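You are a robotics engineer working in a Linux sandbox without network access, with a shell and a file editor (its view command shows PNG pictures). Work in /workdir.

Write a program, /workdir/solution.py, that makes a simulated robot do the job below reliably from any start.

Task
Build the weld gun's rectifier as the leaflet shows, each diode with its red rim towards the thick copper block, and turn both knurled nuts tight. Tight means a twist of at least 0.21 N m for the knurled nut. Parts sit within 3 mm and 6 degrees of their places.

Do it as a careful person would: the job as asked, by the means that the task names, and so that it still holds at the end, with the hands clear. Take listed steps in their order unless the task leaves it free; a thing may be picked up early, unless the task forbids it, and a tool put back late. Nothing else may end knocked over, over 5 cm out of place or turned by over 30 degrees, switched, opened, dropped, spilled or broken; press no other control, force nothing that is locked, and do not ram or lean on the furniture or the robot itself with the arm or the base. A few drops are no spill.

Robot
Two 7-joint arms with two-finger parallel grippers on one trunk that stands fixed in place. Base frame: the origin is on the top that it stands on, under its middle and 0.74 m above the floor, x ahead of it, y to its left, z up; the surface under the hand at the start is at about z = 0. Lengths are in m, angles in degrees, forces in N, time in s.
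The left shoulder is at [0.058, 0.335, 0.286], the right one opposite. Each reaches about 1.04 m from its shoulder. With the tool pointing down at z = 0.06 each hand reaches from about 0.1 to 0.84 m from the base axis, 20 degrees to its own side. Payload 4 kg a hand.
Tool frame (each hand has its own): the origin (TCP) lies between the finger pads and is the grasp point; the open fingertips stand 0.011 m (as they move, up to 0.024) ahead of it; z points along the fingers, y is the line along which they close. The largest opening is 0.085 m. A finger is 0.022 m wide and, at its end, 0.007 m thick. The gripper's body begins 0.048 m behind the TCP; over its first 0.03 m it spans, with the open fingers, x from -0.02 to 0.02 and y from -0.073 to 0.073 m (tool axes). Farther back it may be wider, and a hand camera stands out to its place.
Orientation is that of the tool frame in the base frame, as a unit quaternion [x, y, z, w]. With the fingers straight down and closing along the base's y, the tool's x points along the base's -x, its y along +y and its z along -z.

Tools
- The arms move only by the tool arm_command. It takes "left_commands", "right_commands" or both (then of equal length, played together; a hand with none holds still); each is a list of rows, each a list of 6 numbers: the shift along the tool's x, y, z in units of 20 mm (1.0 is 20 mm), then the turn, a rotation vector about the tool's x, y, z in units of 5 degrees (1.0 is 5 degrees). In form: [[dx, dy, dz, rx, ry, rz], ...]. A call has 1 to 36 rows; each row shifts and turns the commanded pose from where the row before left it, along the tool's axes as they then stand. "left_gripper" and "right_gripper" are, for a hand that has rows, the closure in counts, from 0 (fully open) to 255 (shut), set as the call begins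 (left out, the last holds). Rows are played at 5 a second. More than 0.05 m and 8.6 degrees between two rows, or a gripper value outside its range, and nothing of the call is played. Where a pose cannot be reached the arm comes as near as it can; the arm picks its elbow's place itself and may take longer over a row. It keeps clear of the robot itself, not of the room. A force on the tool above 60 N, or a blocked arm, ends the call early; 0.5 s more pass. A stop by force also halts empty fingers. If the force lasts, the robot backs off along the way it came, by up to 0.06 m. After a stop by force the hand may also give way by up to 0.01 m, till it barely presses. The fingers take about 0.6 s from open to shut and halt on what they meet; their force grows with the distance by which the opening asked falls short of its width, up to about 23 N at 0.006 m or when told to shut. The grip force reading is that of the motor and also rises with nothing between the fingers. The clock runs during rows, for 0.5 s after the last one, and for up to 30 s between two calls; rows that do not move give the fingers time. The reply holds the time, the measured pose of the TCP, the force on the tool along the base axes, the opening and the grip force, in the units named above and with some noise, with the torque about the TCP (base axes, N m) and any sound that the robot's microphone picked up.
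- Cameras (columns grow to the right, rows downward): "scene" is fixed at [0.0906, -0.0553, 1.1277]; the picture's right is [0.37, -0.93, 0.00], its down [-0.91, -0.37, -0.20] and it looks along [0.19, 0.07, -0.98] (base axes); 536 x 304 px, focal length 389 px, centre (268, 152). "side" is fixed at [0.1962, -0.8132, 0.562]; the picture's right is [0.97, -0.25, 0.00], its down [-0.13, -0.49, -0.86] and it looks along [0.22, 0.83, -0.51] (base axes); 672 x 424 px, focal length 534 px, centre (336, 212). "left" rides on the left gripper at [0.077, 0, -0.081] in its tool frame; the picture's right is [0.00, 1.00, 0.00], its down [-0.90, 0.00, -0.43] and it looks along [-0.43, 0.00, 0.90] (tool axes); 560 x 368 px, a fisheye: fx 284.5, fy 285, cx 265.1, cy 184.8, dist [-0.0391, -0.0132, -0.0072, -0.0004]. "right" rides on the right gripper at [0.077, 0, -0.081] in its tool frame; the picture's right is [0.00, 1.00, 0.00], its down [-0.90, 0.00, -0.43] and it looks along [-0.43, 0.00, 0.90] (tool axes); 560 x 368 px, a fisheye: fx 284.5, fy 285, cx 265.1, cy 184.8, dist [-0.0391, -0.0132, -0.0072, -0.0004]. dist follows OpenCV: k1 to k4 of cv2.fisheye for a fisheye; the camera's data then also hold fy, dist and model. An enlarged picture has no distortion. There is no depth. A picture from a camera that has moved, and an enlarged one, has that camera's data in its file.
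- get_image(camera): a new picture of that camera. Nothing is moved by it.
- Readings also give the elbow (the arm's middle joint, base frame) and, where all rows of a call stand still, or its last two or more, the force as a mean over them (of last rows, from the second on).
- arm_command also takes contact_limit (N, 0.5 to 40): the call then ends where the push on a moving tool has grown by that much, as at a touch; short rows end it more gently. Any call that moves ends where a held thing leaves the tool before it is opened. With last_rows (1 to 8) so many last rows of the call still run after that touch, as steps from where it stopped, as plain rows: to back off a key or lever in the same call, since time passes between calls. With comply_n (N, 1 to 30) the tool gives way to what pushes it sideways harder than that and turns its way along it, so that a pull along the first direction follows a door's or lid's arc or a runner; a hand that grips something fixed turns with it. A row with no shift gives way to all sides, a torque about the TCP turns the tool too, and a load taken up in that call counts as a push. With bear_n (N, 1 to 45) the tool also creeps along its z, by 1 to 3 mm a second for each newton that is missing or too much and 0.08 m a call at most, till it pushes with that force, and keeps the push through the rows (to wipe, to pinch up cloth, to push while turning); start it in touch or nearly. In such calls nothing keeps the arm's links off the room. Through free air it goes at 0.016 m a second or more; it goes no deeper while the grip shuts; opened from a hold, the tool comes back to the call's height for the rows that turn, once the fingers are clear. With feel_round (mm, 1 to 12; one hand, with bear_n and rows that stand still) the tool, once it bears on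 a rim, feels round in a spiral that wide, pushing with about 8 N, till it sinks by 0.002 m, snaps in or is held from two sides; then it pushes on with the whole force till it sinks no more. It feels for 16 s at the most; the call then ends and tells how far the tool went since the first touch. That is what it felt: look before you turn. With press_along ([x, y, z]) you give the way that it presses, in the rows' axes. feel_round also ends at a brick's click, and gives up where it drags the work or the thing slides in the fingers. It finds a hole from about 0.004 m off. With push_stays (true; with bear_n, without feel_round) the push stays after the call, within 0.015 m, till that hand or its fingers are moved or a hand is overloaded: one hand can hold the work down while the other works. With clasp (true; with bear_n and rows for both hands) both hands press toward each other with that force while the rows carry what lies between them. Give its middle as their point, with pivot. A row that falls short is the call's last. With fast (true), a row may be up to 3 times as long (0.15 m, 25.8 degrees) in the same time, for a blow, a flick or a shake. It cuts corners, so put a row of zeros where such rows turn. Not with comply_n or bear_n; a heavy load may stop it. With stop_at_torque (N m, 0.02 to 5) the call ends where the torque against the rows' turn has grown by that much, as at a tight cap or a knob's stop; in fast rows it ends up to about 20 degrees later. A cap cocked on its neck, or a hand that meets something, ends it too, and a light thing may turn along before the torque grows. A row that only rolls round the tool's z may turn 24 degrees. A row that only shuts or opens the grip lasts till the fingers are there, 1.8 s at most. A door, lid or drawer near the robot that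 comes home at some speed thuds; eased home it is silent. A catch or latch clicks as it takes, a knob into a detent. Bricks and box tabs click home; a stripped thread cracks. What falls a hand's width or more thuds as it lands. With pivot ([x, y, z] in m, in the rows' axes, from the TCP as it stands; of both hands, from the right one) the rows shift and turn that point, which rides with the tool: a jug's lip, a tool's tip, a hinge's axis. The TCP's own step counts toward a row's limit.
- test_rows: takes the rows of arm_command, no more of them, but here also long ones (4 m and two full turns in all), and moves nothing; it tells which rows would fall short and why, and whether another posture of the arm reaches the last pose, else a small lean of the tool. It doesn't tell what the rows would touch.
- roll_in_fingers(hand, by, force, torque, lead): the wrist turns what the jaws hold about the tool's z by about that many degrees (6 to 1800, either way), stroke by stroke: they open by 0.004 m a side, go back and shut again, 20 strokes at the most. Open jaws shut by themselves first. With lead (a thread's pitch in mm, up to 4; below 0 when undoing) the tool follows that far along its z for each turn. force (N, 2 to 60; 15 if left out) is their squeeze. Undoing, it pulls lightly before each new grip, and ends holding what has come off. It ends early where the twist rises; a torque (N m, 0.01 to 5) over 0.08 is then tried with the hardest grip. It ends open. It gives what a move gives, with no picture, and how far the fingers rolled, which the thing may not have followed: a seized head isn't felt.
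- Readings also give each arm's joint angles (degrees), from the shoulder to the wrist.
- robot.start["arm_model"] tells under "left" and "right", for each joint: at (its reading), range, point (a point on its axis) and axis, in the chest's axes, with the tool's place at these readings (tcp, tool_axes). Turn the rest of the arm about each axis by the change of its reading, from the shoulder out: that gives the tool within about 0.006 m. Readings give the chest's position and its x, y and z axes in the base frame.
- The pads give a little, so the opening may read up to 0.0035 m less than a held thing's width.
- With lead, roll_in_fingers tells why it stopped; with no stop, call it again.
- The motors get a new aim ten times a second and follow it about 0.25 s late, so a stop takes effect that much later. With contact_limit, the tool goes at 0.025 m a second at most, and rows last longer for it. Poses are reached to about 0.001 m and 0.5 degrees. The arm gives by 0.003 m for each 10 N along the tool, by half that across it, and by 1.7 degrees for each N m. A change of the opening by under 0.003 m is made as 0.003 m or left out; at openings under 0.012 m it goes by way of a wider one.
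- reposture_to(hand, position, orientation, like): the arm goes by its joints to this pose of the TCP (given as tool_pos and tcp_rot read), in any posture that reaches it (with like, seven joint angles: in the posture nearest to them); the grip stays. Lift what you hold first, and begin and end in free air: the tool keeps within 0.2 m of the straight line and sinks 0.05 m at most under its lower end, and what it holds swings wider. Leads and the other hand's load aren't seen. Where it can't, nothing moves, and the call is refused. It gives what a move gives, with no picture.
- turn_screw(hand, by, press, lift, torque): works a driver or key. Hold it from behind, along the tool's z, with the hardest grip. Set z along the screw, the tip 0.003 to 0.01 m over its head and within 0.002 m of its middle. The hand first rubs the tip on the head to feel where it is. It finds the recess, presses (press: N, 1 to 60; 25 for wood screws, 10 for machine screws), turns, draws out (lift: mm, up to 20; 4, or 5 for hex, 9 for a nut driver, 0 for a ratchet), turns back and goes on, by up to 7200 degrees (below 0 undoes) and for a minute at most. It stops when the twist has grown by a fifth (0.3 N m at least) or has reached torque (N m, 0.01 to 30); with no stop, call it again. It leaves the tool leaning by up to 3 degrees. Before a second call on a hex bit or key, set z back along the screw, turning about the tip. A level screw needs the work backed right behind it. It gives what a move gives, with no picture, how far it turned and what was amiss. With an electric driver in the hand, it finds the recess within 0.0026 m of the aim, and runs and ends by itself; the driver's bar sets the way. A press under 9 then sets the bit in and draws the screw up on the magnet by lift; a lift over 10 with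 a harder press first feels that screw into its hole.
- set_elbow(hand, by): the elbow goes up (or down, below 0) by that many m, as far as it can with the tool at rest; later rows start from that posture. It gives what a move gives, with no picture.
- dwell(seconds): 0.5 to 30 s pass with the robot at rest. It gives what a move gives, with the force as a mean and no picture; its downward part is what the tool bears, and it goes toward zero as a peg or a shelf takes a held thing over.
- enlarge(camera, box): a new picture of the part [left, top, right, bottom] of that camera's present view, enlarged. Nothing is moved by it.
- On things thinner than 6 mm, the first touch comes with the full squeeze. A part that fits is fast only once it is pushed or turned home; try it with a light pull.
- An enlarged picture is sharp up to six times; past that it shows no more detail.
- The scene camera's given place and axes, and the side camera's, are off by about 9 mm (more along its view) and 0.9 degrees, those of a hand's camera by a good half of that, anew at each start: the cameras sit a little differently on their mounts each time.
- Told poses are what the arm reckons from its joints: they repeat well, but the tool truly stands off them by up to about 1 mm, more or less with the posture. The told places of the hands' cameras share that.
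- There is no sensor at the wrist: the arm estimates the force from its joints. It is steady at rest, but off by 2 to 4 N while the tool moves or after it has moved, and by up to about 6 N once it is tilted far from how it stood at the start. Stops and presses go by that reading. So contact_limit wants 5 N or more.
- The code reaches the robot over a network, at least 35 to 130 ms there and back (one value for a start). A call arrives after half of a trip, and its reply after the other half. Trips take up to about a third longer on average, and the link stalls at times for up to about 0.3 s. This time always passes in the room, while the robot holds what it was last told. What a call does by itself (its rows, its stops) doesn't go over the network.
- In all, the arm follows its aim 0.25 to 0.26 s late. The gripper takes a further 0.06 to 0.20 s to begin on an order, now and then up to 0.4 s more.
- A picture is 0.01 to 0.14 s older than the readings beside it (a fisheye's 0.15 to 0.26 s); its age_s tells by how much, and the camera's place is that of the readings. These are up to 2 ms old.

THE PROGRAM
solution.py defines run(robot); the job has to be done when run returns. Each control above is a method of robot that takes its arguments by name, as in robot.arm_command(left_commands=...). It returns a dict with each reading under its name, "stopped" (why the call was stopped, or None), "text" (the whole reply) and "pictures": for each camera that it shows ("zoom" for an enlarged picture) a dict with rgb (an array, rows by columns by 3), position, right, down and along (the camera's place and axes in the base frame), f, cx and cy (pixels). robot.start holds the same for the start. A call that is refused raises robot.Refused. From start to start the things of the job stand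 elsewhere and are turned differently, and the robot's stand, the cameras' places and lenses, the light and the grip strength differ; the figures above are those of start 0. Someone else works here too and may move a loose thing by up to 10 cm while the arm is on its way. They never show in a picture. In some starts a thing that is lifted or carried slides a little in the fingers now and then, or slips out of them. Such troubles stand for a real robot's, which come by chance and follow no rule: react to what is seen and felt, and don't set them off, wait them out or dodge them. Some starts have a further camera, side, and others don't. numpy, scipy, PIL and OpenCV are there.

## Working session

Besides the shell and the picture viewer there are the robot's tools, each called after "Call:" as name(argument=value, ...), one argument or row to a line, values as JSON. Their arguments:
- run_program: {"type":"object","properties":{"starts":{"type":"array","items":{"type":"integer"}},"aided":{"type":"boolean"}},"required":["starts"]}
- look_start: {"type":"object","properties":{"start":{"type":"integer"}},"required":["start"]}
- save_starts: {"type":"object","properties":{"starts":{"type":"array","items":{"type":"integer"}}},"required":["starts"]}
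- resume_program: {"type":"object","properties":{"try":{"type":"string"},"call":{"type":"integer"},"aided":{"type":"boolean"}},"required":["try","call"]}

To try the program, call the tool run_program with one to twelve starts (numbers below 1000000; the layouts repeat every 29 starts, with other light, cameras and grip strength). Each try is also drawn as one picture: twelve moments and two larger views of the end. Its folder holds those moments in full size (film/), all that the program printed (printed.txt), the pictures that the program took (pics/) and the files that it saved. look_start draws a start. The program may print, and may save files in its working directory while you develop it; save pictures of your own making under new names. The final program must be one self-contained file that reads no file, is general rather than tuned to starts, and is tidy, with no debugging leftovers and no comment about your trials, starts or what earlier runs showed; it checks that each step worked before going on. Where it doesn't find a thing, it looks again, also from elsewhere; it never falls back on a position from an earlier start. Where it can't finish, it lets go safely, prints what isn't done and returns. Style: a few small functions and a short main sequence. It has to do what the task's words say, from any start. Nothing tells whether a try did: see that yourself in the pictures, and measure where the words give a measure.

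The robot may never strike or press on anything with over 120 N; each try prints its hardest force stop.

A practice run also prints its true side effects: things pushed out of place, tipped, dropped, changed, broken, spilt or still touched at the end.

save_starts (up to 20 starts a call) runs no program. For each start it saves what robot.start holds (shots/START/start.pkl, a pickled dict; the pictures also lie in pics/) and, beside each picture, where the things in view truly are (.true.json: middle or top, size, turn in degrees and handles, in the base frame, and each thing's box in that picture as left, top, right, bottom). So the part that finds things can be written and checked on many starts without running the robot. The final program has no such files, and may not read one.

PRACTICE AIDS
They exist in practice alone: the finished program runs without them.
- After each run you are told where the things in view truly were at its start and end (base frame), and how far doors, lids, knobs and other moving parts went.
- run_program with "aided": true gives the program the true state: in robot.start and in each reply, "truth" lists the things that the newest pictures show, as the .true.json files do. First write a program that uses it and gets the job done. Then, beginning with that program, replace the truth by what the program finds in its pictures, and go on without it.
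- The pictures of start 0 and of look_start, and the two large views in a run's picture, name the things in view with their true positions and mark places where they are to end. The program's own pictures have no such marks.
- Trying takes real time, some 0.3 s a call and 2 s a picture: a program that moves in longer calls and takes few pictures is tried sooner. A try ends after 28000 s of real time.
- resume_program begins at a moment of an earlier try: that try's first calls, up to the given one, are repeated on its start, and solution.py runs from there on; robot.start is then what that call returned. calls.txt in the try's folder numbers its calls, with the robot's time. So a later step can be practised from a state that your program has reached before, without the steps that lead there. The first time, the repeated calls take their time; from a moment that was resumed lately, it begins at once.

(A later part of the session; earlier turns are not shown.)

```bash
cd /workdir && cat src/i_handle.py
```

```text
# ---------------------------------------------------------------- picking up and putting down

def lose(cell, part):
    """Notes that the part is no longer where it was thought to be."""
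    cell.parts.remove(part)
    cell.lost_at = part.pose
    for arm in cell.arms:
        if arm.load is part:
            arm.load, cell.lost_at = None, arm.tool @ arm.hold


def check_hold(arm):
    """Measures how the load sits in the fingers."""
    part = arm.load
    if not arm.gripping:
        raise Trouble(f'the {part.kind.name} is not in the fingers')
    part.pose = arm.tool @ arm.hold
    pose, score, _ = examine(arm, part, 6 * MM, IN_HAND)
    if score < 0.6:
        middle = shift(*np.multiply(part.kind.grip, MM))
        slips = [middle @ turn(y=pitch) @ inverse(middle) @ shift(*by)
                 for pitch in range(-45, 46, 9) for by in dots((-6, 0, 6), [0], range(-16, 5, 4))]
        pose, score, _ = examine(arm, part, 15 * MM, IN_HAND, slips)
    if score < 0.45:
        raise Trouble(f'the {part.kind.name} has shifted in the fingers')
    arm.hold = inverse(arm.tool) @ pose


def grip(arm, part, grasp):
    """Feels its way from just above onto the part and shuts the fingers; around a thin part they skim the bench."""
    kind, goal = part.kind, part.pose @ grasp
    arm.settle(goal @ shift(z=-0.025), within=0.6 * MM)
    arm.feel(goal, 3 * MM)
    if np.linalg.norm((arm.tool - goal)[:3, 3]) > 2.5 * MM:
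        raise Trouble(f'something is in the way of the {kind.name}')
    if kind.tips < 0 and moved(part.pose, np.multiply(kind.grip, MM))[2] < 5 * MM:
        arm.feel(raised(goal, -0.01))
        log(' touch', arm.tool, arm.read('wrist_force'))
        arm.slide(arm.tool @ shift(z=0.8 * (fingertips(arm.opening) - fingertips(kind.width * MM))))
    arm.jaws(0)
    hold = inverse(arm.tool) @ part.pose
    arm.load, arm.hold = part, shift(y=inverse(grasp)[1, 3] - hold[1, 3]) @ hold
    log(' grip', arm.side[0], kind.name, arm.opening * 1000, arm.tool, arm.read('wrist_force'))
    if not arm.gripping:
        raise Trouble(f'the fingers did not close on the {kind.name}')


def take(pick):
    """Goes to the part, looking at it on the way in, and grips it."""
    _, arm, part, part.pose, grasp = pick
    approach = part.pose @ grasp @ shift(z=-0.08)
    arm.jaws(part.kind.gape)
    travel(arm, approach)
    try:
        for span in (15 * MM, 4 * MM):
            if not locate(arm, part, span):
                lose(arm.cell, part)
                raise Trouble(f'the {part.kind.name} is not where it was')
            arm.slide(part.pose @ grasp @ shift(z=-0.04), 0.01)
        grip(arm, part, grasp)
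    except Trouble:
        arm.shun(approach)
        raise


def pick_up(pick):
    arm, lift = pick.arm, lift_of(pick.arm.cell, pick.part)
    take(pick)
    if arm.slide(raised(arm.tool, lift), 0.008):
        raise Trouble(f'the {pick.part.kind.name} did not come up')
    check_hold(arm)


def lower(arm, pose):
    """Lowers the load, the last millimetres slowly, till it touches."""
    tool = pose @ inverse(arm.hold)
    if arm.tool[2, 3] - tool[2, 3] < 8 * MM or not arm.feel(raised(tool, 5 * MM), 4 * MM):
        arm.feel(raised(tool, -4 * MM))
    log(' low', arm.side[0], arm.tool @ arm.hold, arm.read('wrist_force'))


def let_go(arm):
    """Opens the fingers and draws the hand back."""
    part, arm.load = arm.load, None
    part.pose = arm.tool @ arm.hold
    arm.jaws(part.kind.gape)
    arm.slide(arm.tool @ shift(z=-0.06), 0.012)


def put_aside(arm):
    """Puts the load down on a free spot, turned as far towards the way it is wanted as the hand can lean."""
    part = arm.load
    for pitch in part.kind.pitches:
        if found := resting_place(arm, part, inverse(arm.hold), pitch):
            pose, rest = found
            log('ASIDE', pitch, rest.pose, pose @ inverse(arm.hold))
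            travel(arm, raised(pose, CARRY_HEIGHTS[0]) @ inverse(arm.hold))
            lower(arm, pose)
            if not arm.gripping:
                raise Trouble(f'the {part.kind.name} is not in the fingers')
            let_go(arm)
            part.kind, part.fallen = rest.kind, True
            part.lay(rest.pose)
            return
    raise Trouble(f'there is no room to put the {part.kind.name} down')


def slide_part(part, pick, tools):
    """Slides a part along the bench between the fingers."""
    arm, kind = pick.arm, part.kind
    log('SLIDE', kind.name, arm.side, pick.pose @ pick.grasp, tools[-1], pick.part.kind.grip, pick.part.kind.yaws)
    part.kind = pick.part.kind
    try:
        take(pick._replace(part=part))
        arm.follow(line(arm.tool, raised(arm.tool, 3 * MM)) + tools[1:], contact_limit=20)
        arm.feel(raised(arm.tool, -3 * MM))
        let_go(arm)
    finally:
        part.kind = kind


def drag_part(arm, tools):
    """Drags a part along the bench under the shut fingers."""
    log('DRAG', arm.side, tools[0], tools[-1])
    arm.jaws(0)
    travel(arm, raised(tools[0], 0.06))
    if arm.feel(tools[0], 2 * MM):
        arm.slide(shift(*(tools[-1] - tools[0])[:3, 3]) @ arm.tool, 4 * MM, bear_n=8)
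    log(' dragged', arm.tool, arm.read('wrist_force'))
    arm.slide(raised(arm.tool, 0.06), 0.012)
    arm.jaws(OPEN)


def bring_out(cell, part, suits):
    """Moves a part that cannot be used where it lies, if possible to where suits() holds; it is then sought anew."""
    if plan := plan_slide(cell, part, suits):
        slide_part(part, *plan)
    elif plan := part.kind is not BASE and plan_drag(cell, part):
        drag_part(*plan)
    lose(cell, part)
    if not plan:
        raise Trouble(f'the {part.kind.name} cannot be brought within reach')


# ---------------------------------------------------------------- building the stack

NEAR = (1.5, 1.5, 1, 0, 0, 0.5)
SEARCH = np.array([(0, 0), (0, 0), (2, 0), (-2, 0), (0, 2), (0, -2), (3, 3), (-3, -3), (3, -3), (-3, 3)]) * 0.4 * MM
ON_A_PIN = (DIODE, TURNED_DIODE, PUCK, SPRING)


def line_up(arm, step):
    """Brings the load just above its guide. Returns its place, in the tie plate's frame."""
    def above(height):
        return raised(base.pose @ place, height - place[2, 3]) @ inverse(arm.hold)

    cell, base = arm.cell, arm.cell.base
    place = inverse(base.pose) @ best_place(arm, arm.load, inverse(arm.hold), cell.place_of(step))[1]
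    travel(arm, above(OVER_STUDS))
    check_hold(arm)
    if not locate(arm, base, 12 * MM):
        raise Trouble('the tie plate is not where it was')
    if step.kind in ON_A_PIN:
        locate(arm, cell.stack[-1], 2 * MM, NEAR)
        place[:2, 3] = (inverse(base.pose) @ cell.stack[-1].pose)[:2, 3]
    arm.settle(above(OVER_STUDS), within=0.7 * MM)
    if arm.feel(above(step.gate + 5 * MM), 3 * MM):
        raise Trouble(f'the {step.kind.name} caught on a stud')
    return place


def sink(arm, pose, depth):
    """Lowers the load into its guide, and on for as long as it is in. Returns whether it got to its place."""
    arm.feel(raised(pose, depth - 6 * MM if depth > 0.01 else -4 * MM) @ inverse(arm.hold))
    for _ in range(5):
        check_hold(arm)
        off = inverse(pose) @ arm.tool @ arm.hold
        level = tilt_of(off) < (7 if arm.load.kind in (SLEEVE, *ON_A_PIN) else 3.5)
        log(' seat', arm.load.kind.name, level, off[2, 3] * 1000, arm.tool @ arm.hold, arm.read('wrist_force'))
        if level and -3 * MM < off[2, 3] < min(0.55 * depth, 6 * MM):
            return True
        if off[2, 3] + STUD_X * MM * abs(off[2, 0]) > depth - 3.5 * MM:
            break
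        lower(arm, pose)
    return False


def seat(arm, step):
    """Lowers the load over its guide; where it catches, it lifts it and tries close by."""
    base, place = arm.cell.base, line_up(arm, step)
    depth = step.gate - place[2, 3]
    for dx, dy in SEARCH:
        check_hold(arm)
        if step.gate == SLEEVE_TOP * MM:
            locate_studs(arm)
        else:
            locate(arm, base, 2 * MM, NEAR)
        pose = base.pose @ place @ shift(dx, dy)
        arm.settle(raised(pose, depth + 4 * MM) @ inverse(arm.hold))
        if sink(arm, pose, depth):
            return
        arm.slide(raised(arm.tool, step.gate + 6 * MM - (arm.tool @ arm.hold)[2, 3]), 6 * MM)
    arm.shun(base.pose @ place @ inverse(arm.hold))
    raise Trouble(f'the {step.kind.name} does not go down to its place')


def is_in_place(cell, step, pose):
    """Whether a part in this pose fills the step. A nut may be anywhere on its thread, and may have turned the work."""
    off, period = inverse(cell.place_of(step)) @ pose, step.kind.period
    if step.kind is NUT:
        return np.hypot(*off[:2, 3]) < 9 * MM and NUT_SEAT - 5 * MM < pose[2, 3] < 109.3 * MM and tilt_of(off) < 10
    askew = abs((yaw_of(off) + period / 2) % period - period / 2) if period else 0
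    return np.linalg.norm(off[:3, 3]) < 3 * MM and max(tilt_of(off), askew) < 4


def sits(arm, part, step):
    """Looks whether the part lies at the step's place."""
    pose, score, _ = examine(arm, part, 3 * MM, (2, 2, 3 if part.kind is NUT else 1, 1.5, 1.5, 2))
    part.pose = levelled(pose, pose[2, 3] if part.kind is NUT else step.place[2, 3])
    return score > 0.4 and is_in_place(arm.cell, step, pose)


def run_down(arm):
    """Spins the nut between the fingers, a quarter turn at a time, till it meets the yoke."""
    way = (arm.tool @ arm.hold)[2, 3] - NUT_SEAT
    start, stopped = raised(arm.tool, 3 * MM - way), None
    for _ in range(3 + int(max(way, 0) / MM / PITCH * 4)):
        if 'torque' not in str(stopped):
            stopped = arm.cell.call('roll_in_fingers', hand=arm.side, by=90, torque=0.3, lead=PITCH)
            log('ROLL', stopped, arm.cell.readings.get('fingers rolled'), arm.tool, arm.opening * 1000, arm.read('joint angles').round().astype(int))
            arm.follow(sweep(arm, arm.tool, start) + [start])


def twist_nut(arm, start, torque):
    """One slow stroke with the hardest grip. Returns whether the nut stood that torque before the fingers slipped."""
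    arm.jaws(0)
    stopped = arm.gripping and arm.slide(arm.tool @ turn(z=80), 0.01, rest=0, stop_at_torque=torque)
    log('TWIST', torque, stopped, arm.tool, arm.opening * 1000, arm.read('gripper_force'))
    arm.jaws(NUT.gape)
    arm.follow(sweep(arm, arm.tool, start) + [start])
    return 'torque' in str(stopped)


def leave(arm, step):
    """Lets the load go at its place and looks whether it sits."""
    part = arm.load
    let_go(arm)
    arm.slide(raised(arm.tool, max(0.0, 0.15 - arm.tool[2, 3])))
    part.pose = levelled(part.pose, NUT_SEAT if part.kind is NUT else step.place[2, 3])
    if not sits(arm, part, step):
        lose(arm.cell, part)
        raise Trouble(f'the {part.kind.name} does not sit in its place')
    part.step = step


def deliver(arm):
    """Builds the load in if it is held well for that, else puts it down for a better grip."""
    cell, part, grasp = arm.cell, arm.load, inverse(arm.hold)
    step, leeway = cell.step, 3 if part.kind is NUT else 12
    if (cell.in_doubt or part.kind is not step.kind or abs(lean_of(grasp)) > part.kind.lean + leeway
            or best_place(arm, part, grasp, cell.place_of(step))[0] < LEAST_ROOM):
        put_aside(arm)
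        return
    seat(arm, step)
    if part.kind is NUT:
        run_down(arm)
    leave(arm, step)


def tighten(cell, nut):
    """Twists a nut tight, now that both are on, and looks whether it is down on the yoke."""
    pick = choose_pick(cell, [nut], lambda _, grasp: abs(lean_of(grasp)) < NUT.lean, lambda _: AMPLE_ROOM)
    if pick is None:
        cell.shunned = []
        raise Trouble('a nut cannot be reached')
    take(pick)
    run_down(pick.arm)
    start = pick.arm.tool
    stood = [twist_nut(pick.arm, start, FULL_TWIST) for _ in range(STROKES)]
    stood = any(stood) or any(twist_nut(pick.arm, start, torque) for torque in LESSER_TWISTS)
    leave(pick.arm, nut.step)
    nut.tight = stood and nut.pose[2, 3] < NUT_SEAT + 2.5 * MM


def fetch(cell):
    """Picks up a part for the step, a fallen one first, or else makes that possible."""
    parts = [part for part in cell.parts if part.counts_as(cell.step.kind) and not part.step]
    parts = [part for part in parts if part.fallen] or parts
    if not parts:
        raise Trouble(f'the {cell.step.kind.name} was not found')
    if not cell.stack and not base_is_served(cell):
        bring_out(cell, cell.base, lambda: base_is_served(cell))
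    elif pick := direct_pick(cell, parts) or relay_pick(cell, parts):
        log('PICK', pick.part.kind.name, pick.arm.side, pick.pose @ pick.grasp, 'lean %.0f' % lean_of(pick.grasp), pick.merit)
        pick_up(pick)
    elif cell.shunned:
        cell.shunned = []
    else:
        bring_out(cell, parts[0], lambda: relay_pick(cell, parts[:1]))


# ---------------------------------------------------------------- after a mishap

def get_clear(arm):
    """Notes a lost load, and takes the hand out of the way."""
    if arm.load and not arm.gripping:
        gape = arm.load.kind.gape
        lose(arm.cell, arm.load)
        arm.jaws(gape)
    if arm.load:
        arm.load.pose = arm.tool @ arm.hold
        arm.slide(raised(arm.tool, max(0.0, lift_of(arm.cell, arm.load) + SAG)), 0.008)
    elif arm.tool[2, 3] < 0.15:
        arm.slide(arm.tool @ shift(z=-0.04), 0.012)
        arm.slide(raised(arm.tool, max(0.0, 0.15 - arm.tool[2, 3])))


def view_base(cell):
    """Measures the tie plate from above. Returns the arm that did."""
    for arm in by_nearness(cell, cell.base.pose):
        for view in views_of(arm, raised(cell.base.pose, 0.07)[:3, 3]):
            with suppress(Trouble):
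                travel(arm, view)
                if locate(arm, cell.base, 12 * MM) or locate(arm, cell.base, 110 * MM):
                    return arm
    raise Trouble('the tie plate is not where it was')


def check_stack(cell):
    """A part may have fallen into its place, or have knocked the topmost one off its pin."""
    arm, step = view_base(cell), cell.step
    for part in cell.parts:
        if step and not part.step and part.kind is step.kind and is_in_place(cell, step, part.pose):
            part.step, part.pose = step, levelled(part.pose, part.pose[2, 3])
    for top in cell.stack[-1:]:
        loose = cell.things(cell.base, *cell.stack)
        covered = any(gap(top.shape, raised(top.pose, up), loose) < 0 for up in (0.01, 0.03, 0.05, 0.07))
        if top.kind in ON_A_PIN and not covered and not sits(arm, top, top.step):
            lose(cell, top)
            raise Trouble(f'the {top.kind.name} has left its place')
    cell.in_doubt = False


# ---------------------------------------------------------------- the job

PATIENCE, TIME_LIMIT = 30, 6000


def prepare(cell):
    for arm in cell.arms:
        arm.slide(overhead(arm.side, arm.tool, 0.36))
    find_leaflet(cell)
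    for arm in cell.arms[::-1]:
        calibrate(arm)
    cell.parts, cell.stands = [], []
    survey(cell)


def advance(cell):
    """Does the next thing that the job needs."""
    holder = next((arm for arm in cell.arms if arm.load), None)
    if holder:
        deliver(holder)
        return
    survey(cell, [BASE])
    if missing(cell, [BASE]):
        raise Trouble('the tie plate was not found')
    if cell.step and missing(cell, [cell.step.kind]):
        search(cell, cell.step.kind)
    if cell.in_doubt:
        check_stack(cell)
    if cell.step:
        fetch(cell)
    else:
        tighten(cell, next(nut for nut in cell.stack[-2:] if not nut.tight))


def progress(cell):
    return len(cell.stack) + sum(part.tight for part in cell.parts)


def reach_stage(cell, stage):
    """Works on, getting over mishaps, until the job has come that far."""
    cell.shunned, reason = [], 'the work makes no headway'
    for _ in range(PATIENCE):
        if progress(cell) >= stage:
            return
        if cell.readings['t'] > TIME_LIMIT:
            break
        try:
            advance(cell)
        except Trouble as trouble:
            log('TROUBLE', trouble)
            cell.in_doubt, reason = True, trouble
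            for arm in cell.arms:
                get_clear(arm)
    raise Trouble(reason)


def withdraw(cell):
    """Puts down what is still held and takes both hands away."""
    for arm in cell.arms:
        with suppress(Trouble):
            if arm.load and arm.gripping:
                put_aside(arm)
        with suppress(Trouble):
            if arm.load:
                arm.feel(raised(arm.tool, -arm.tool[2, 3]), 4 * MM)
                let_go(arm)
            park(arm)


def run(robot):
    cell = Cell(robot)
    try:
        prepare(cell)
        for stage in range(1, len(STEPS) + NUT.count + 1):
            reach_stage(cell, stage)
    except Trouble as trouble:
        left = [step.kind.name for step in STEPS if all(part.step is not step for part in cell.parts)]
        print(f'Not done: {", ".join([*left, "tightening both nuts"])}; {trouble}.')
    withdraw(cell)
```

```bash
cd /workdir && cat src/a_geom.py src/b_parts.py
```

```text
"""Builds the weld gun's rectifier with two arms, by sight and touch."""
from collections import namedtuple
from contextlib import contextmanager, suppress
from dataclasses import dataclass, replace
from functools import lru_cache
from itertools import islice, product

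import cv2
import numpy as np
from scipy.ndimage import maximum_filter1d
from scipy.optimize import least_squares
from scipy.spatial.transform import Rotation

MM = 0.001


class Trouble(Exception):
    """A step did not work out."""


# ---------------------------------------------------------------- frames (4 x 4, metres and degrees)

def shift(x=0.0, y=0.0, z=0.0):
    frame = np.eye(4)
    frame[:3, 3] = x, y, z
    return frame


def turn(x=0.0, y=0.0, z=0.0):
    frame = np.eye(4)
    frame[:3, :3] = cv2.Rodrigues(np.radians([x, y, z], dtype=float))[0]
    return frame


def inverse(frame):
    return np.linalg.inv(frame)


def moved(frame, points):
    return np.asarray(points) @ frame[:3, :3].T + frame[:3, 3]


def twist(six):
    return shift(*six[:3]) @ turn(*six[3:])


def six_of(frame):
    return np.r_[frame[:3, 3], Rotation.from_matrix(frame[:3, :3]).as_rotvec(degrees=True)]


def first(items):
    return items[0]


def unit(v):
    return v / np.maximum(np.linalg.norm(v, axis=-1, keepdims=True), 1e-12)


def wrap(angle):
    return (angle + 180) % 360 - 180


def bearing(v):
    return np.degrees(np.arctan2(v[1], v[0]))


def yaw_of(frame):
    return bearing(frame[:2, 0])


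def tilt_of(frame):
    return np.degrees(np.arccos(min(frame[2, 2], 1.0)))


def lean_of(tool):
    return bearing([-tool[2, 2], tool[2, 0]])


def apart(a, b):
    """Distance of two frames as seen from above."""
    return np.linalg.norm(a[:2, 3] - b[:2, 3])


def flat(x, y, yaw=0.0, z=0.0):
    return shift(x, y, z) @ turn(z=yaw)


def levelled(frame, z):
    return flat(*frame[:2, 3], yaw_of(frame), z)


def raised(frame, by):
    return shift(z=by) @ frame


def aimed(start, end):
    """A frame at start whose z points at end."""
    v = np.subtract(end, start)
    return flat(*start[:2], bearing(v), start[2]) @ turn(y=bearing([v[2], np.hypot(*v[:2])]))


def tool_frame(point, yaw, lean=0.0):
    """Fingers down, camera side towards yaw; with lean the fingers point towards that side."""
    return shift(*point) @ turn(z=yaw) @ turn(y=-lean) @ turn(x=180)


# ---------------------------------------------------------------- shapes (sizes in mm)

def box(x0, x1, y0, y1, z0, z1):
    return np.array([[x0, y0], [x1, y0], [x1, y1], [x0, y1]]) * MM, z0 * MM, z1 * MM


def disc(width, z0, z1, x=0.0, y=0.0):
    a = np.arange(24) * np.pi / 12
    return (np.c_[np.cos(a), np.sin(a)] * width / 2 * 1.004 + [x, y]) * MM, z0 * MM, z1 * MM


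def outward(outline):
    along = unit(np.roll(outline, -1, 0) - outline)
    return np.c_[along[:, 1], -along[:, 0], np.zeros(len(outline))]


def prism_planes(outline, z0, z1):
    normals = outward(outline)
    return np.vstack([np.c_[normals, -(normals[:, :2] * outline).sum(1)], [0, 0, 1, -z1], [0, 0, -1, z0]])


def rim_edges(outline, z, side, hole=False):
    edges, face = [], np.array([0.0, 0.0, side])
    for a, b, normal in zip(outline, np.roll(outline, -1, 0), outward(outline)):
        count = max(1, int(np.linalg.norm(b - a) / (2.2 * MM)))
        for s in (np.arange(count) + 0.5) / count:
            edges.append([[*(a + s * (b - a)), z], [*unit(b - a), 0], face, -face if hole else normal])
    return edges


def prism_edges(outline, z0, z1):
    edges, normals = rim_edges(outline, z1, 1) + rim_edges(outline, z0, -1), outward(outline)
    for p, before, after in zip(outline, np.roll(normals, 1, 0), normals):
        edges += [[[*p, z], [0, 0, 1], before, after] for z in np.arange(z0 + 1.5 * MM, z1 - MM, 2.5 * MM)]
    return edges


def solid(prisms, rims=(), rims_below=()):
    """A shape of upright convex prisms, with the rims (width, z, x, y) of holes in their upper or lower faces."""
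    edges = [edge for prism in prisms for edge in prism_edges(*prism)]
    for side, group in ((1, rims), (-1, rims_below)):
        for width, z, *centre in group:
            edges += rim_edges(disc(width, z, z, *centre)[0], z * MM, side, hole=True)
    hulls = [np.array([[*p, z] for z in (z0, z1) for p in outline]) for outline, z0, z1 in prisms]
    return Shape([prism_planes(*prism) for prism in prisms], hulls, np.array(edges))


def joined(*pieces):
    """One shape of several, each with its frame."""
    edges = [np.concatenate([moved(frame, shape.edges[:, :1]), shape.edges[:, 1:] @ frame[:3, :3].T], axis=1)
             for shape, frame in pieces]
    return Shape([planes @ inverse(frame) for shape, frame in pieces for planes in shape.planes],
                 [moved(frame, hull) for shape, frame in pieces for hull in shape.hulls], np.concatenate(edges))


class Shape:
    """Convex bodies, by their planes and their corners, and points on their edges with the tangent and both faces."""

    def __init__(self, planes, hulls, edges):
        self.planes, self.hulls, self.edges = planes, hulls, edges
        self.points, self.tangents, self.face_a, self.face_b = np.moveaxis(edges, 1, 0)
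        self.sharp = (self.face_a * self.face_b).sum(1) < 0.5
        self.corners = np.vstack(hulls)
        self.middle = (self.corners.min(0) + self.corners.max(0)) / 2
        self.radius = np.linalg.norm(self.corners - self.middle, axis=1).max()
        self.height = self.corners[:, 2].max()
        cores = [hull.mean(0) for hull in hulls]
        self.probes = np.vstack([self.corners, cores, self.points[::1 + len(self.points) // 400]])

    def lowest(self, frame):
        return moved(frame, self.corners)[:, 2].min()

    def grounded(self, frame):
        """The frame put down on the bench, if it nearly is."""
        return raised(frame, -self.lowest(frame)) if self.lowest(frame) < 3 * MM else frame

    def distance(self, points):
        """Lower bound of the points' distance from the shape."""
        return np.min([(points @ p[:, :3].T + p[:, 3]).max(-1) for p in self.planes], axis=0)

    def hides(self, points, eye, grow):
        """Which of the points the shape, grown by that much, hides from the eye."""
        hidden = np.zeros(len(points), bool)
        if (np.linalg.norm(np.cross(unit(points - eye), self.middle - eye), axis=1) > self.radius + 2 * grow).all():
            return hidden
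        for planes in (p for p in self.planes if (p @ [*eye, 1]).max() > 0.012):
            start = points @ planes[:, :3].T + planes[:, 3] - grow
            rate = (eye - points) @ planes[:, :3].T + 1e-12
            cross = -start / rate
            enter = np.where(rate < 0, cross, 0).max(1).clip(0)
            hidden |= enter < np.where(rate > 0, cross, 1).min(1).clip(max=1)
        return hidden


# ---------------------------------------------------------------- the parts (sizes in mm)

# Ranges of brightness, redness and blueness, each as a log ratio to the bench's own blue.
COLOURS = {
    'bench': [(-0.8, 0.32, -0.13, 0.11, -0.1, 0.1)],
    'black': [(-9, -0.45, 0.06, 0.33, -0.3, -0.03)],
    'green': [(-0.7, 9, -9, -0.03, -9, -0.38)],
    'copper': [(-0.3, 9, 0.45, 0.95, -0.72, -0.33), (0.35, 9, 0.23, 0.7, -0.65, -0.21)],
    'brown': [(-1.0, 0.08, 0.32, 0.72, -0.6, -0.25)],
    'pale': [(0.16, 9, 0.03, 0.36, -0.38, -0.1)],
    'blue': [(-9, 9, -9, -0.1, 0.13, 9)],
    'cream': [(-0.8, 9, 0.16, 0.42, -0.75, -0.32)],
    'brass': [(-1.0, 9, 0.22, 0.58, -9, -0.62), (0.3, 9, 0.2, 0.5, -9, -0.42)],
    'paper': [(0.0, 9, 0.19, 0.4, -0.42, -0.25)],
    'red': [(-0.8, 9, 0.55, 9, -0.36, 0.0)],
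    'plain': [(-0.06, 0.06, -0.03, 0.03, -0.03, 0.03)],  # in ratio to the mark's own mean colour
}


def ring(width, z):
    a = np.arange(16) * np.pi / 8
    return np.c_[np.cos(a) * width / 2, np.sin(a) * width / 2, np.full(16, z)] * MM


def dots(xs, ys, zs):
    return np.array([[x, y, z] for x in xs for y in ys for z in zs]) * MM


def border(x, y, z):
    return np.vstack([dots(np.linspace(-x, x, 8), (-y, y), [z]), dots((-x, x), np.linspace(-y, y, 6)[1:-1], [z])])


@dataclass(frozen=True, eq=False)
class Kind:
    name: str
    count: int
    shape: Shape
    marks: tuple        # (colour, points, whether they have it); the first two find the part in a coarse picture
    width: float        # between the fingers, which close along the part's y
    grip: tuple         # the middle of what the fingers hold
    tips: float = 2.0   # height of the fingertips over the part's underside
    yaws: tuple = (0,)  # the turns of the hand with which it can be held, besides those that its period gives
    period: int = 0     # the turn after which it looks the same; 0 for round parts
    faces: tuple = ()   # marks that tell its top from its underside
    signs: tuple = ()   # marks that tell it, on the bench, from a part of much the same outline
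    lean: float = 20    # how far the hand may lean when it builds the part in
    lift: float = 0.03  # how far it has to rise to be free, in m
    spare: float = 14   # how much wider the fingers open
    pitches: tuple = (0, 65, 70, 180)  # it is set down level, else tipped so that it tilts over level, else on its back

    @property
    def gape(self):
        return min(self.width + self.spare, 85) * MM

    @property
    def over(self):
        """The frame of the part turned over."""
        return shift(z=self.shape.height) @ turn(y=180)


def copper(name, count, thick, nozzles):
    prisms = [box(-54, 54, -24, 24, 0, thick), box(-14, 14, 24, 48, 0, thick), disc(6, thick, thick + 4)]
    prisms += [box(x - 3.5, x + 3.5, 24, 42, 3, 9) for x in (-30, 30) if nozzles]
    shape = solid(prisms, [(16, thick, 42), (16, thick, -42), (9.3, thick, 0, 36)],
                  [(16, 0, 42), (16, 0, -42), (9.3, 0, 0, 36)])
    marks = (('copper', border(50, 20, thick), True), ('copper', border(60, 30, thick / 2), False),
             ('copper', dots((-10, 10), (29, 36, 43), [thick]), True),
             ('brass', dots((-30, 30), (30, 34, 38), [6]), nozzles))
    faces = (('plain', np.vstack([ring(4, thick + 4), ring(16, thick)]), False),
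             ('plain', np.vstack([ring(4, 0), ring(16, 0)]), True))
    signs = (*(('brass', dots((-30, 30), (29, 32, 35, 38), [z]), nozzles) for z in (3, 9)),
             *(('bench', dots((-10, 10), (29, 36, 43), [z]), False) for z in (0, thick)))
    return Kind(name, count, shape, marks, width=72, grip=(0, 12, thick / 2), yaws=(0, 180), period=360, faces=faces,
                signs=signs)


STUD_X, STUD_TOP, SLEEVE_TOP = 42, 111, 87.5
STUDS = [disc(*size, x) for x in (-STUD_X, STUD_X) for size in ((8, 12, STUD_TOP - 1), (6, STUD_TOP - 1, STUD_TOP))]
STUD_END = solid([disc(8, -11, -2.5), disc(6, -2.5, 0)], [(6, 0)])
STUD_TIP = Shape(STUD_END.planes, STUD_END.hulls, STUD_END.edges[STUD_END.face_a[:, 2] >= 0])
TIP_PLACES = dots((-STUD_X, STUD_X), [0], [112])
BASE = Kind('tie plate', 1, solid([box(-58, 58, -28, 28, 0, 12), *STUDS]),
            (('black', border(53, 23, 12), True), ('black', border(65, 35, 6), False)),
            width=8, grip=(STUD_X, 0, 85), tips=70, yaws=(90, 270), period=180, lift=0.012)
SLEEVE = Kind('sleeve', 2, solid([disc(14, 0, 75)], [(9, 75)], [(9, 0)]),
              (('cream', dots([0], [0], range(8, 70, 6)), True), ('cream', ring(30, 75), False),
               ('cream', ring(11.5, 75), True)), width=14, grip=(0, 0, 59), tips=45, lean=56, lift=0.048,
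              pitches=(0, 90))
BOARD = Kind('insulating board', 1,
             solid([box(-56, 56, -26, 26, 0, 4)], [(16, 4, 42), (16, 4, -42)], [(16, 0, 42), (16, 0, -42)]),
             (('green', border(52, 22, 4), True), ('green', border(62, 32, 2), False)),
             width=52, grip=(0, 0, 2), tips=-1, period=180, lift=0.02)
PLATE = copper('thin copper plate', 2, 8, nozzles=False)
BLOCK = copper('thick copper block', 1, 12, nozzles=True)
DIODE_SHAPE = solid([disc(33.8, 0, 2.3), disc(45, 2.3, 10.2), disc(48, 10.2, 13), disc(33.8, 13, 14)],
                    [(9, 14)], [(9, 0)])
DIODE = Kind('diode', 2, DIODE_SHAPE,
             (('red', ring(41, 13), True), ('red', ring(60, 8), False), ('pale', ring(20, 14), True)),
             width=48, grip=(0, 0, 7), faces=(('red', ring(40, 13), True), ('red', ring(39, 2), False)))
TURNED_DIODE = Kind('turned diode', 2, joined((DIODE_SHAPE, DIODE.over)),
                    (('pale', ring(39, 12), True), ('pale', ring(60, 8), False), ('red', ring(39, 12), False)),
                    width=45, grip=(0, 0, 9), tips=6, faces=(('red', ring(39, 12), False), ('red', ring(40, 1), True)))
PUCK = Kind('thrust puck', 1, solid([disc(40, 0, 9.5), disc(13.5, 9.5, 14)], (), [(9, 0)]),
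            (('brown', ring(32, 10), True), ('brown', ring(54, 5), False), ('brown', ring(8, 14), True)),
            width=40, grip=(0, 0, 5))
SPRING = Kind('disc spring', 1, solid([disc(44, 0, 2.5), disc(17, 2.5, 6)]),
              (('blue', ring(32, 4), True), ('blue', ring(54, 0), False)),
              width=44, grip=(0, 0, 1.5), tips=-2, lift=0.02)
YOKE = Kind('yoke', 1,
            solid([box(-58, 58, -14, 14, 0, 12)], [(10, 12, 42), (10, 12, -42)], [(10, 0, 42), (10, 0, -42)]),
            (('pale', border(54, 10, 12), True), ('pale', border(65, 21, 6), False)),
            width=28, grip=(0, 0, 6), period=180)
NUT = Kind('knurled nut', 2, solid([disc(17, 0, 6), disc(28, 6, 17)], [(10.3, 17)], [(10.3, 0)]),
           (('brass', ring(20, 17), True), ('brass', ring(42, 10), False)), width=28, grip=(0, 0, 11), tips=4, lean=2)
KINDS = (BASE, BLOCK, PLATE, BOARD, DIODE, YOKE, PUCK, SPRING, NUT, SLEEVE)

# What a part counts as when it lies on its other face.
TURNED_OVER = {DIODE: TURNED_DIODE, TURNED_DIODE: DIODE, SLEEVE: SLEEVE, BOARD: BOARD, YOKE: YOKE}

# The leaflet's steps: each part, its place on the tie plate, and the height at which it meets what guides it there.
# A nut's place is where its thread begins.
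Step = namedtuple('Step', 'kind place gate')
STEPS = [Step(kind, flat(x * MM, 0, yaw, z * MM), gate * MM) for kind, x, yaw, z, gate in (
    (SLEEVE, -STUD_X, 0, 12.5, STUD_TOP), (SLEEVE, STUD_X, 0, 12.5, STUD_TOP), (BOARD, 0, 0, 12.5, SLEEVE_TOP),
    (PLATE, 0, 0, 16.5, SLEEVE_TOP), (DIODE, 0, 0, 24.5, 28.5), (BLOCK, 0, 180, 38.5, SLEEVE_TOP),
    (TURNED_DIODE, 0, 0, 50.5, 54.5), (PLATE, 0, 0, 64.5, SLEEVE_TOP), (PUCK, 0, 0, 72.5, 76.5), (SPRING, 0, 0, 82, 86),
    (YOKE, 0, 0, 88, STUD_TOP), (NUT, -STUD_X, 0, 106.3, STUD_TOP), (NUT, STUD_X, 0, 106.3, STUD_TOP))]
NUT_SEAT, PITCH = 100 * MM, 1.25

# The wrist's torque reads high while it turns, so more is asked for than the nuts need. The lesser twists prove a nut
# tight where the fingers slip before the full one. All are in N m.
STROKES, FULL_TWIST, LESSER_TWISTS = 7, 0.4, (0.35, 0.33, 0.31, 0.3, 0.29, 0.28, 0.27, 0.26, 0.25)

# What the sleeves, the board and the spring are laid out on: its height and its shape.
STANDS = {SLEEVE: (6, solid([box(-19, 19, -19, 19, 0, 7), disc(8, 7, 40)])),
          BOARD: (14, solid([box(-50, 50, -20, 20, 0, 14)])),
          SPRING: (14, solid([box(-26, 26, -26, 26, 0, 8), disc(40, 8, 14)]))}

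# The leaflet's frame lies under the middle of its lower edge, with x pointing behind it.
LEAFLET = solid([(np.array([[0, 0], [195, 0], [147, 268]]) * MM, -212 * MM, 212 * MM)])
LEAFLET_UPRIGHT = turn(x=90)
WALL = solid([box(155, 1000, -1000, 1000, 0, 450)])


def leaflet_marks(margin):
    """Paper within the leaflet's edges and bare bench around it."""
    along, up = np.linspace(margin - 210, 210 - margin, 8), np.outer((0.05, 0.2, 0.35, 0.5, 0.65), [0.147, 0, 0.266])
    return (('paper', dots([0.48 * margin], along, [0.88 * margin]), True),
            ('bench', dots([-margin], along, [0]), True),
            *(('bench', dots((0, 15, 30), [side * (210 + margin)], [0]), True) for side in (1, -1)),
            *(('paper', dots([0], [side * (210 - margin)], [0]) + up, True) for side in (1, -1)))


@dataclass(eq=False)
class Part:
    kind: Kind
    pose: np.ndarray
    step: Step = None  # the step that it fills, once it is built in
    fallen: bool = False
    tight: bool = False

    @property
    def shape(self):
        return self.kind.shape

    @property
    def askew(self):
        return tilt_of(self.pose) > 0.1

    def counts_as(self, kind):
        return kind in (self.kind, TURNED_OVER.get(self.kind))

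    def lay(self, pose):
        """Notes a measured pose in its plainest form: face up, y level if it is round, level if it nearly is."""
        if pose[2, 2] < 0 and self.kind in TURNED_OVER:
            self.kind, pose = TURNED_OVER[self.kind], pose @ self.kind.over
        if tilt_of(pose) < 3:
            pose = levelled(pose, pose[2, 3])
        elif not self.kind.period:
            pose = min((pose @ turn(z=bearing(pose[2, :2]) + side) for side in (0, 180)),
                       key=lambda p: np.linalg.norm(p - pose))
        self.pose = self.shape.grounded(pose)
```

```bash
cd /workdir && cat src/d_arm.py src/e_route.py
```

```text
# ---------------------------------------------------------------- the arms

SHOULDERS = {'left': np.array([0.06, 0.33, 0.286]), 'right': np.array([0.06, -0.33, 0.286])}
UPPER_ARM, FOREARM, HAND = 0.4209, 0.3143, 0.3095
JOINT_RANGE = np.array([[-150, -60, 16, -160, 6, -158], [150, 120, 141, 160, 113, 158]])
ROW_UNITS = np.array([0.02] * 3 + [5.0] * 3)
OPEN = 85 * MM
MIDDLE = flat(0.4, 0)


def fingertips(opening):
    """How far the fingertips stand ahead of the TCP."""
    return np.interp(opening / MM, [0, 28.7, 51.6, 72.5, 85.3], [23.8, 23.6, 20.4, 15.5, 10.8]) * MM


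@lru_cache(maxsize=None)
def hand_shape(opening_mm):
    half, tip = opening_mm / 2, fingertips(opening_mm * MM) / MM
    wide = max(half + 31, 62)
    prisms = [box(-20, 20, -wide, wide, -100, -48), disc(80, -200, -100), box(66, 100, -15, 15, -114, -80),
              box(36, 80, -12, 12, -128, -100), box(-54, -36, -19, 19, -120, -83), box(33, 77, -46, 46, -162, -140)]
    prisms += [box(-20, 20, half, wide, -48, -30), box(-20, 20, -wide, -half, -48, -30)]
    for thick, back, front in ((7.5, tip - 16, tip), (15, tip - 36, tip - 16), (26, -30, tip - 36)):
        prisms += [box(-11, 11, half, half + thick, back, front), box(-11, 11, -half - thick, -half, back, front)]
    return solid(prisms)


def posture(side, tool):
    """Base, shoulder, elbow and three wrist angles for a tool frame, with the elbow up."""
    wrist = moved(tool, [0, 0, -HAND]) - SHOULDERS[side]
    elbow = np.arccos(np.clip((wrist @ wrist - UPPER_ARM ** 2 - FOREARM ** 2) / (2 * UPPER_ARM * FOREARM), -1, 1))
    shoulder = (bearing([wrist[2], np.hypot(*wrist[:2])])
                - bearing([UPPER_ARM + FOREARM * np.cos(elbow), FOREARM * np.sin(elbow)]))
    forearm = turn(z=bearing(wrist)) @ turn(y=shoulder + np.degrees(elbow))
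    m = inverse(forearm) @ tool @ turn(z=180)
    return np.array([bearing(wrist), shoulder, np.degrees(elbow),
                     bearing(m[:2, 2]), bearing([m[2, 2], np.hypot(*m[:2, 2])]), bearing([-m[2, 0], m[2, 1]])])


def reaches(side, tool, joints=6):
    angles = posture(side, tool)
    return ((angles > JOINT_RANGE[0]) & (angles < JOINT_RANGE[1]))[:joints].all()


def linkage(side, angles):
    """The elbow's place, the wrist's place and the tool frame of a posture."""
    elbow = shift(*SHOULDERS[side]) @ turn(z=angles[0]) @ turn(y=angles[1]) @ shift(z=UPPER_ARM)
    wrist = elbow @ turn(y=angles[2]) @ shift(z=FOREARM)
    tool = wrist @ turn(z=angles[3]) @ turn(y=angles[4]) @ turn(z=angles[5] + 180) @ shift(z=HAND)
    return elbow[:3, 3], wrist[:3, 3], tool


def line(start, end, step=0.04):
    """Frames along a straight move, the start left out."""
    change = six_of(inverse(start) @ end)
    count = 1 + int(max(np.linalg.norm(change[:3]) / step, np.linalg.norm(change[3:]) / min(8.0, 400 * step)))
    return [start @ twist(change * (i + 1) / count) for i in range(count)]


class Arm:
    def __init__(self, cell, side):
        self.cell, self.side = cell, side
        self.shoulder = SHOULDERS[side]
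        self.lens = cell.robot.start['pictures'][side]
        self.camera = inverse(self.tool) @ Picture(self.lens).told
        self.mount, self.bench = np.eye(4), None
        self.load, self.hold = None, None

    @property
    def gripping(self):
        return self.load is not None and (self.load.kind.width - 5) * MM < self.opening < self.load.kind.gape - 4 * MM

    def read(self, name):
        return np.array(self.cell.readings[f'{self.side}_{name}'])

    @property
    def tool(self):
        frame = shift(*self.read('tool_pos'))
        frame[:3, :3] = Rotation.from_quat(self.read('tcp_rot')).as_matrix()
        return frame

    @property
    def opening(self):
        return float(self.read('gripper_width'))

    @property
    def roll(self):
        return self.read('joint angles')[6] * (1 if self.side == 'left' else -1)

    @property
    def other(self):
        return next(arm for arm in self.cell.arms if arm is not self)

    def follow(self, frames, rest=1, **options):
        """Plays the frames as rows. Returns why the arm stopped early, if it did."""
        frames = [self.tool, *frames]
        rows = [(six_of(inverse(a) @ b) / ROW_UNITS).tolist() for a, b in zip(frames, frames[1:])] + [[0] * 6] * rest
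        for i in range(0, len(rows), 36):
            stopped = self.cell.call('arm_command', **{f'{self.side}_commands': rows[i:i + 36]}, **options)
            if stopped:
                return stopped
        return None

    def shun(self, goal):
        """Notes a pose that is not to be tried again for the present step."""
        self.cell.shunned.append((self, goal))

    def shuns(self, tool):
        return any(arm is self and np.abs(six_of(inverse(goal) @ tool) / ROW_UNITS).max() < 0.6
                   for arm, goal in self.cell.shunned)

    def slide(self, goal, step=0.03, **options):
        return self.follow(line(self.tool, goal, step), **options)

    def feel(self, goal, step=MM):
        """Goes towards the goal until it touches something. Returns whether it did."""
        return bool(self.slide(goal, step, contact_limit=7))

    def settle(self, goal, within=0.35 * MM):
        """Takes out what is left of the way. The motors ignore steps under a millimetre, so it comes from afar."""
        for _ in range(3):
            miss = six_of(inverse(self.tool) @ goal)
            if np.linalg.norm(miss[:2]) < within and abs(miss[2]) < 2 * within and np.abs(miss[3:]).max() < 0.4:
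                break
            above = goal @ shift(z=-3 * MM)
            self.follow(line(self.tool, above, 0.01) + [above, goal], rest=2)

    def jaws(self, opening):
        counts = np.interp(opening / MM, [0, 28.7, 51.6, 72.5, 85.3], [255, 170, 100, 40, 0])
        self.follow([], rest=3, **{f'{self.side}_gripper': int(counts)})

    def snapshot(self):
        data = self.cell.robot.get_image(camera=self.side)['pictures'][self.side]
        picture = Picture(data, self.mount, self.bench).blank([hand_of(self)])
        if self.bench is None:
            self.bench = picture.bench = bench_tone(picture)
        return picture

    def zoom(self, points, margin):
        """An enlarged picture of these points, with a margin in metres around them."""
        lens, frame = Picture(self.lens), self.tool @ self.camera @ self.mount
        pixels = lens.project(points, frame)
        margin = margin * lens.focal[0] / np.linalg.norm(points.mean(0) - frame[:3, 3])
        half = np.maximum(np.ptp(pixels, axis=0) / 2 + margin, 36)
        middle, size = (pixels.min(0) + pixels.max(0)) / 2, np.array(lens.open.shape[::-1])
        corners = np.r_[(middle - half).clip(0, size - 40), (middle + half).clip(40, size)]
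        reply = self.cell.robot.enlarge(camera=self.side, box=[int(c) for c in corners])
        return Picture(reply['pictures']['zoom'], self.mount, self.bench)


class Cell:
    """The robot and what it knows of the bench."""

    def __init__(self, robot):
        self.robot, self.readings = robot, dict(robot.start)
        self.arms = [Arm(self, side) for side in SHOULDERS]
        self.parts, self.stands, self.shunned = [], [], []
        self.lost_at, self.in_doubt = MIDDLE, False
        self.fixed = MAST + [(COLUMN, flat(*shoulder[:2])) for shoulder in SHOULDERS.values()]

    def call(self, control, **arguments):
        try:
            reply = getattr(self.robot, control)(**arguments)
        except self.robot.Refused as refusal:
            raise Trouble(f'{control} was refused: {refusal}') from refusal
        self.readings.update(reply)
        return reply['stopped']

    def things(self, *but):
        """The shapes of the parts that are not in a hand."""
        held = [arm.load for arm in self.arms]
        return [(part.shape, part.pose) for part in self.parts if part not in but and part not in held]

    def obstacles(self, *but):
        stands = [stand for stand in self.stands if all(apart(stand[1], part.pose) > 0.01 for part in but)]
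        return self.fixed + stands + self.things(*but)

    @property
    def base(self):
        return next(part for part in self.parts if part.kind is BASE)

    @property
    def stack(self):
        return [part for step in STEPS for part in self.parts if part.step is step]

    @property
    def step(self):
        """The first step of the leaflet that is not done."""
        return next((step for step in STEPS if all(part.step is not step for part in self.parts)), None)

    def place_of(self, step):
        return self.base.pose @ step.place


# ---------------------------------------------------------------- keeping clear and getting about

COLUMN = solid([disc(100, 0, 340)])
KEEP_OFF = solid([disc(146, 0, 560)])  # around an arm's column, for the other arm
LINKS = [solid([disc(104, -50, length / MM + 50)]) for length in (UPPER_ARM, FOREARM, HAND - 0.24)]
MAST = [(solid([disc(100, 0, 80), box(-120, 62, -25, 25, 80, 102)]), np.eye(4)),
        (solid([disc(36, 0, 900)]), aimed([0, 0, 0.1], [-0.1, 0, 0.44]))]
LINK_RADIUS = 0.052
HEADROOM = 0.14
OVER_STUDS = (STUD_TOP + 14) * MM
CARRY_HEIGHTS = (0.03, 0.06, 0.095, OVER_STUDS)
SAG = 0.03  # how much lower than thought a load may hang after a mishap
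BULGES = (0, 0.04, -0.04, 0.09, -0.09, 0.15, -0.15)
PARKED = np.array([0, 8, 50, 0, 60, 0])


def gap(shape, frame, obstacles):
    """The least distance between a shape and the obstacles, up to 5 cm."""
    least = 0.05
    for other, other_frame in obstacles:
        into_other = inverse(other_frame) @ frame
        if other.distance(moved(into_other, shape.middle)) < shape.radius + least:
            least = min(least, other.distance(moved(into_other, shape.probes)).min(),
                        shape.distance(moved(inverse(into_other), other.probes)).min())
    return least


def hand_of(arm):
    return hand_shape(round(arm.opening / MM)), arm.tool


def links_of(side, elbow, tool):
    joints = SHOULDERS[side], elbow, moved(tool, [0, 0, -HAND]), tool[:3, 3]
    return [(KEEP_OFF, flat(*joints[0][:2]))] + [(link, aimed(a, b)) for link, a, b in zip(LINKS, joints, joints[1:])]


def body_of(arm):
    """The whole arm as obstacles."""
    return links_of(arm.side, arm.read('elbow'), arm.tool) + [hand_of(arm)]


@lru_cache(maxsize=None)
def parked_body(side):
    elbow, _, tool = linkage(side, PARKED)
    return links_of(side, elbow, tool)


def clearance(side, tool, opening, obstacles, load=None):
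    """How much room an arm has in a pose; below zero if it collides."""
    elbow, wrist, _ = linkage(side, posture(side, tool))
    joints = SHOULDERS[side], elbow, wrist, moved(tool, [0, 0, -0.2])
    spine = np.vstack([np.linspace(a, b, 9)[1:] for a, b in zip(joints, joints[1:])])[2:]
    hand = hand_shape(round(opening / MM))
    if hand.lowest(tool) < 0.5 * MM:
        return hand.lowest(tool) - 0.5 * MM
    links = min(other.distance(moved(inverse(frame), spine)).min() for other, frame in obstacles) - LINK_RADIUS
    return min(links, gap(hand, tool, obstacles), gap(load[0], tool @ load[1], obstacles) if load else 1.0)


def sweep(arm, start, end):
    """Frames along the move that turns all joints evenly."""
    side = arm.side
    a, b = posture(side, start), posture(side, end)
    a[5] = arm.roll + wrap(a[5] - arm.roll)
    fine = [linkage(side, q)[2] for q in np.linspace(a, b, 241)]
    steps = np.array([six_of(inverse(p) @ q) for p, q in zip(fine, fine[1:])])
    rows = np.maximum(np.linalg.norm(steps[:, :3], axis=1) / 0.04, np.linalg.norm(steps[:, 3:], axis=1) / 7.5)
    done = np.r_[0, np.cumsum(rows)]
    marks = np.interp(np.linspace(0, done[-1], 2 + int(done[-1]))[1:], done, np.linspace(0, 1, 241))
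    return [linkage(side, a + (b - a) * s)[2] for s in marks]


def overhead(side, tool, height):
    """The pose lifted to a height, and moved along the arm's direction as far as its reach needs."""
    lifted = raised(tool, max(0.0, height - tool[2, 3]))
    away = unit((moved(tool, [0, 0, -HAND]) - SHOULDERS[side]) * [1, 1, 0])
    for by in sorted(np.arange(-0.3, 0.15, 0.01), key=abs):
        if reaches(side, shift(*away * by) @ lifted, joints=5):
            return shift(*away * by) @ lifted
    return None


def curve(start, end, bulge, extra_turn):
    """Frames along a move that bulges to one side and turns evenly about the vertical, both ends included."""
    yaw, way = wrap(yaw_of(end) - yaw_of(start)) + extra_turn, (end - start)[:3, 3]
    rest, side = six_of(inverse(turn(z=yaw) @ start) @ end)[3:], bulge * unit(np.cross(way, [0, 0, 1]))
    count = 2 + int(max(np.hypot(np.linalg.norm(way), np.pi * bulge) / 0.02, np.hypot(yaw, np.linalg.norm(rest)) / 6))
    return [shift(*start[:3, 3] + s * way + np.sin(np.pi * s) * side) @ turn(z=s * yaw) @ shift(*-start[:3, 3])
            @ start @ turn(*s * rest) for s in np.linspace(0, 1, count)]


def curves(side, start, end):
    for bulge, extra_turn in product(BULGES, (0, 360, -360)):
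        frames = curve(start, end, bulge, extra_turn)
        if all(reaches(side, tool) for tool in frames[3:]):
            yield frames


def low_routes(arm, goal, room):
    """Ways that keep the load just above the bench wherever there is room, those over the fewest things first."""
    shape, things = arm.load.shape, arm.cell.obstacles()

    def at(tool, height):
        return raised(tool, height - shape.lowest(tool @ arm.hold))

    def cost(frames):
        return sum(1 + 5 * (gap(shape, at(tool, 0) @ arm.hold, things) < 6 * MM) for tool in frames[::2])

    for frames in sorted(curves(arm.side, at(arm.tool, CARRY_HEIGHTS[0]), at(goal, CARRY_HEIGHTS[0])), key=cost):
        heights = [next((h for h in CARRY_HEIGHTS if room(at(tool, h)) > 8 * MM), OVER_STUDS) for tool in frames]
        poses = [arm.tool, *map(at, frames, maximum_filter1d(heights, 3) + SAG * arm.cell.in_doubt), goal]
        yield [tool for a, b in zip(poses, poses[1:]) for tool in line(a, b, 0.022)]


def routes(arm, goal, room):
    """Ways to the goal, the plainest first."""
    here = arm.tool
    hang = moved(arm.hold, arm.load.shape.corners)[:, 2].max() if arm.load else 0.025
    if apart(here, goal) < (0.02 if arm.load else 0.1) and np.linalg.norm(six_of(inverse(here) @ goal)[3:]) < 30:
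        yield line(here, goal, 0.03)
    if arm.load:
        yield from low_routes(arm, goal, room)
    ends = [(overhead(arm.side, here, height), overhead(arm.side, goal, height))
            for height in HEADROOM + hang + np.array([0, 0.07, 0.14, 0.21])]
    ends = [(a, b) for a, b in ends if a is not None and b is not None]
    for a, b in ends:
        yield line(here, a, 0.03) + sweep(arm, a, b) + [b] + line(b, goal, 0.03)
    for a, b in ends[:2]:
        yield from (line(here, a, 0.03) + frames + line(b, goal, 0.03) for frames in curves(arm.side, a, b))


def best_route(arm, goal):
    obstacles = arm.cell.obstacles() + body_of(arm.other)
    load = arm.load and (arm.load.shape, arm.hold)

    def room(tool):
        return clearance(arm.side, tool, arm.opening, obstacles, load)

    wanted = min(9 * MM if load else 25 * MM, room(arm.tool), room(goal)) - 2 * MM
    best = min(0.0, room(arm.tool) - 5 * MM), None
    for frames in routes(arm, goal, room) if room(goal) > 0 and reaches(arm.side, goal) else ():
        least = min(map(room, frames))
        if least > max(wanted, MM):
            return frames
        best = max(best, (least, frames), key=first)
    return best[1]


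def go(arm, goal):
    """Goes to the goal through free air."""
    frames = best_route(arm, goal)
    if frames is None:
        arm.shun(goal)
        raise Trouble(f'the {arm.side} hand has no free way')
    stopped = arm.follow(frames, rest=2)
    if stopped or np.linalg.norm(arm.tool[:3, 3] - goal[:3, 3]) > 0.015:
        log('TEXT', [l[:200] for l in arm.cell.readings['text'].split('\n') if ': [' not in l[:32] and 'gripper_' not in l], arm.tool, goal)
        arm.shun(goal)
        raise Trouble(f'the {arm.side} hand did not get there: {stopped}')
    if not arm.load and np.linalg.norm(arm.read('elbow') - linkage(arm.side, posture(arm.side, goal))[0]) > 0.08:
        arm.cell.call('set_elbow', hand=arm.side, by=0.3)


def is_parked(arm):
    return np.linalg.norm(arm.tool[:3, 3] - linkage(arm.side, PARKED)[2][:3, 3]) < 0.03


def is_wound_up(arm):
    """Whether the arm has drifted far from the postures that its moves are planned for."""
    angles = arm.read('joint angles')
    return abs(angles[2]) > 65 or angles[5] < 0


def park(arm):
    """Takes the arm up out of the way, and unwinds it there."""
    home, angles = linkage(arm.side, PARKED)[2], np.insert(PARKED, 2, 0)
    if not is_parked(arm):
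        try:
            go(arm, home)
        except Trouble:
            arm.slide(raised(arm.tool, max(0.0, 0.35 - arm.tool[2, 3])))
            if arm.tool[2, 3] < 0.3:
                raise
    if np.abs(arm.read('joint angles') - angles).max() > 15:
        arm.cell.call('reposture_to', hand=arm.side, position=home[:3, 3].tolist(), like=angles.tolist(),
                      orientation=Rotation.from_matrix(home[:3, :3]).as_quat().tolist())
        log(' unwound', arm.side, arm.read('joint angles').round().astype(int))


def travel(arm, goal):
    """Goes to the goal with the other arm out of the way; a wound-up arm goes by way of its parking place."""
    park(arm.other)
    if is_wound_up(arm) and (arm.cell.in_doubt or not arm.load):
        park(arm)
    go(arm, goal)
    if is_wound_up(arm) and not arm.load:
        park(arm)
        go(arm, goal)
```

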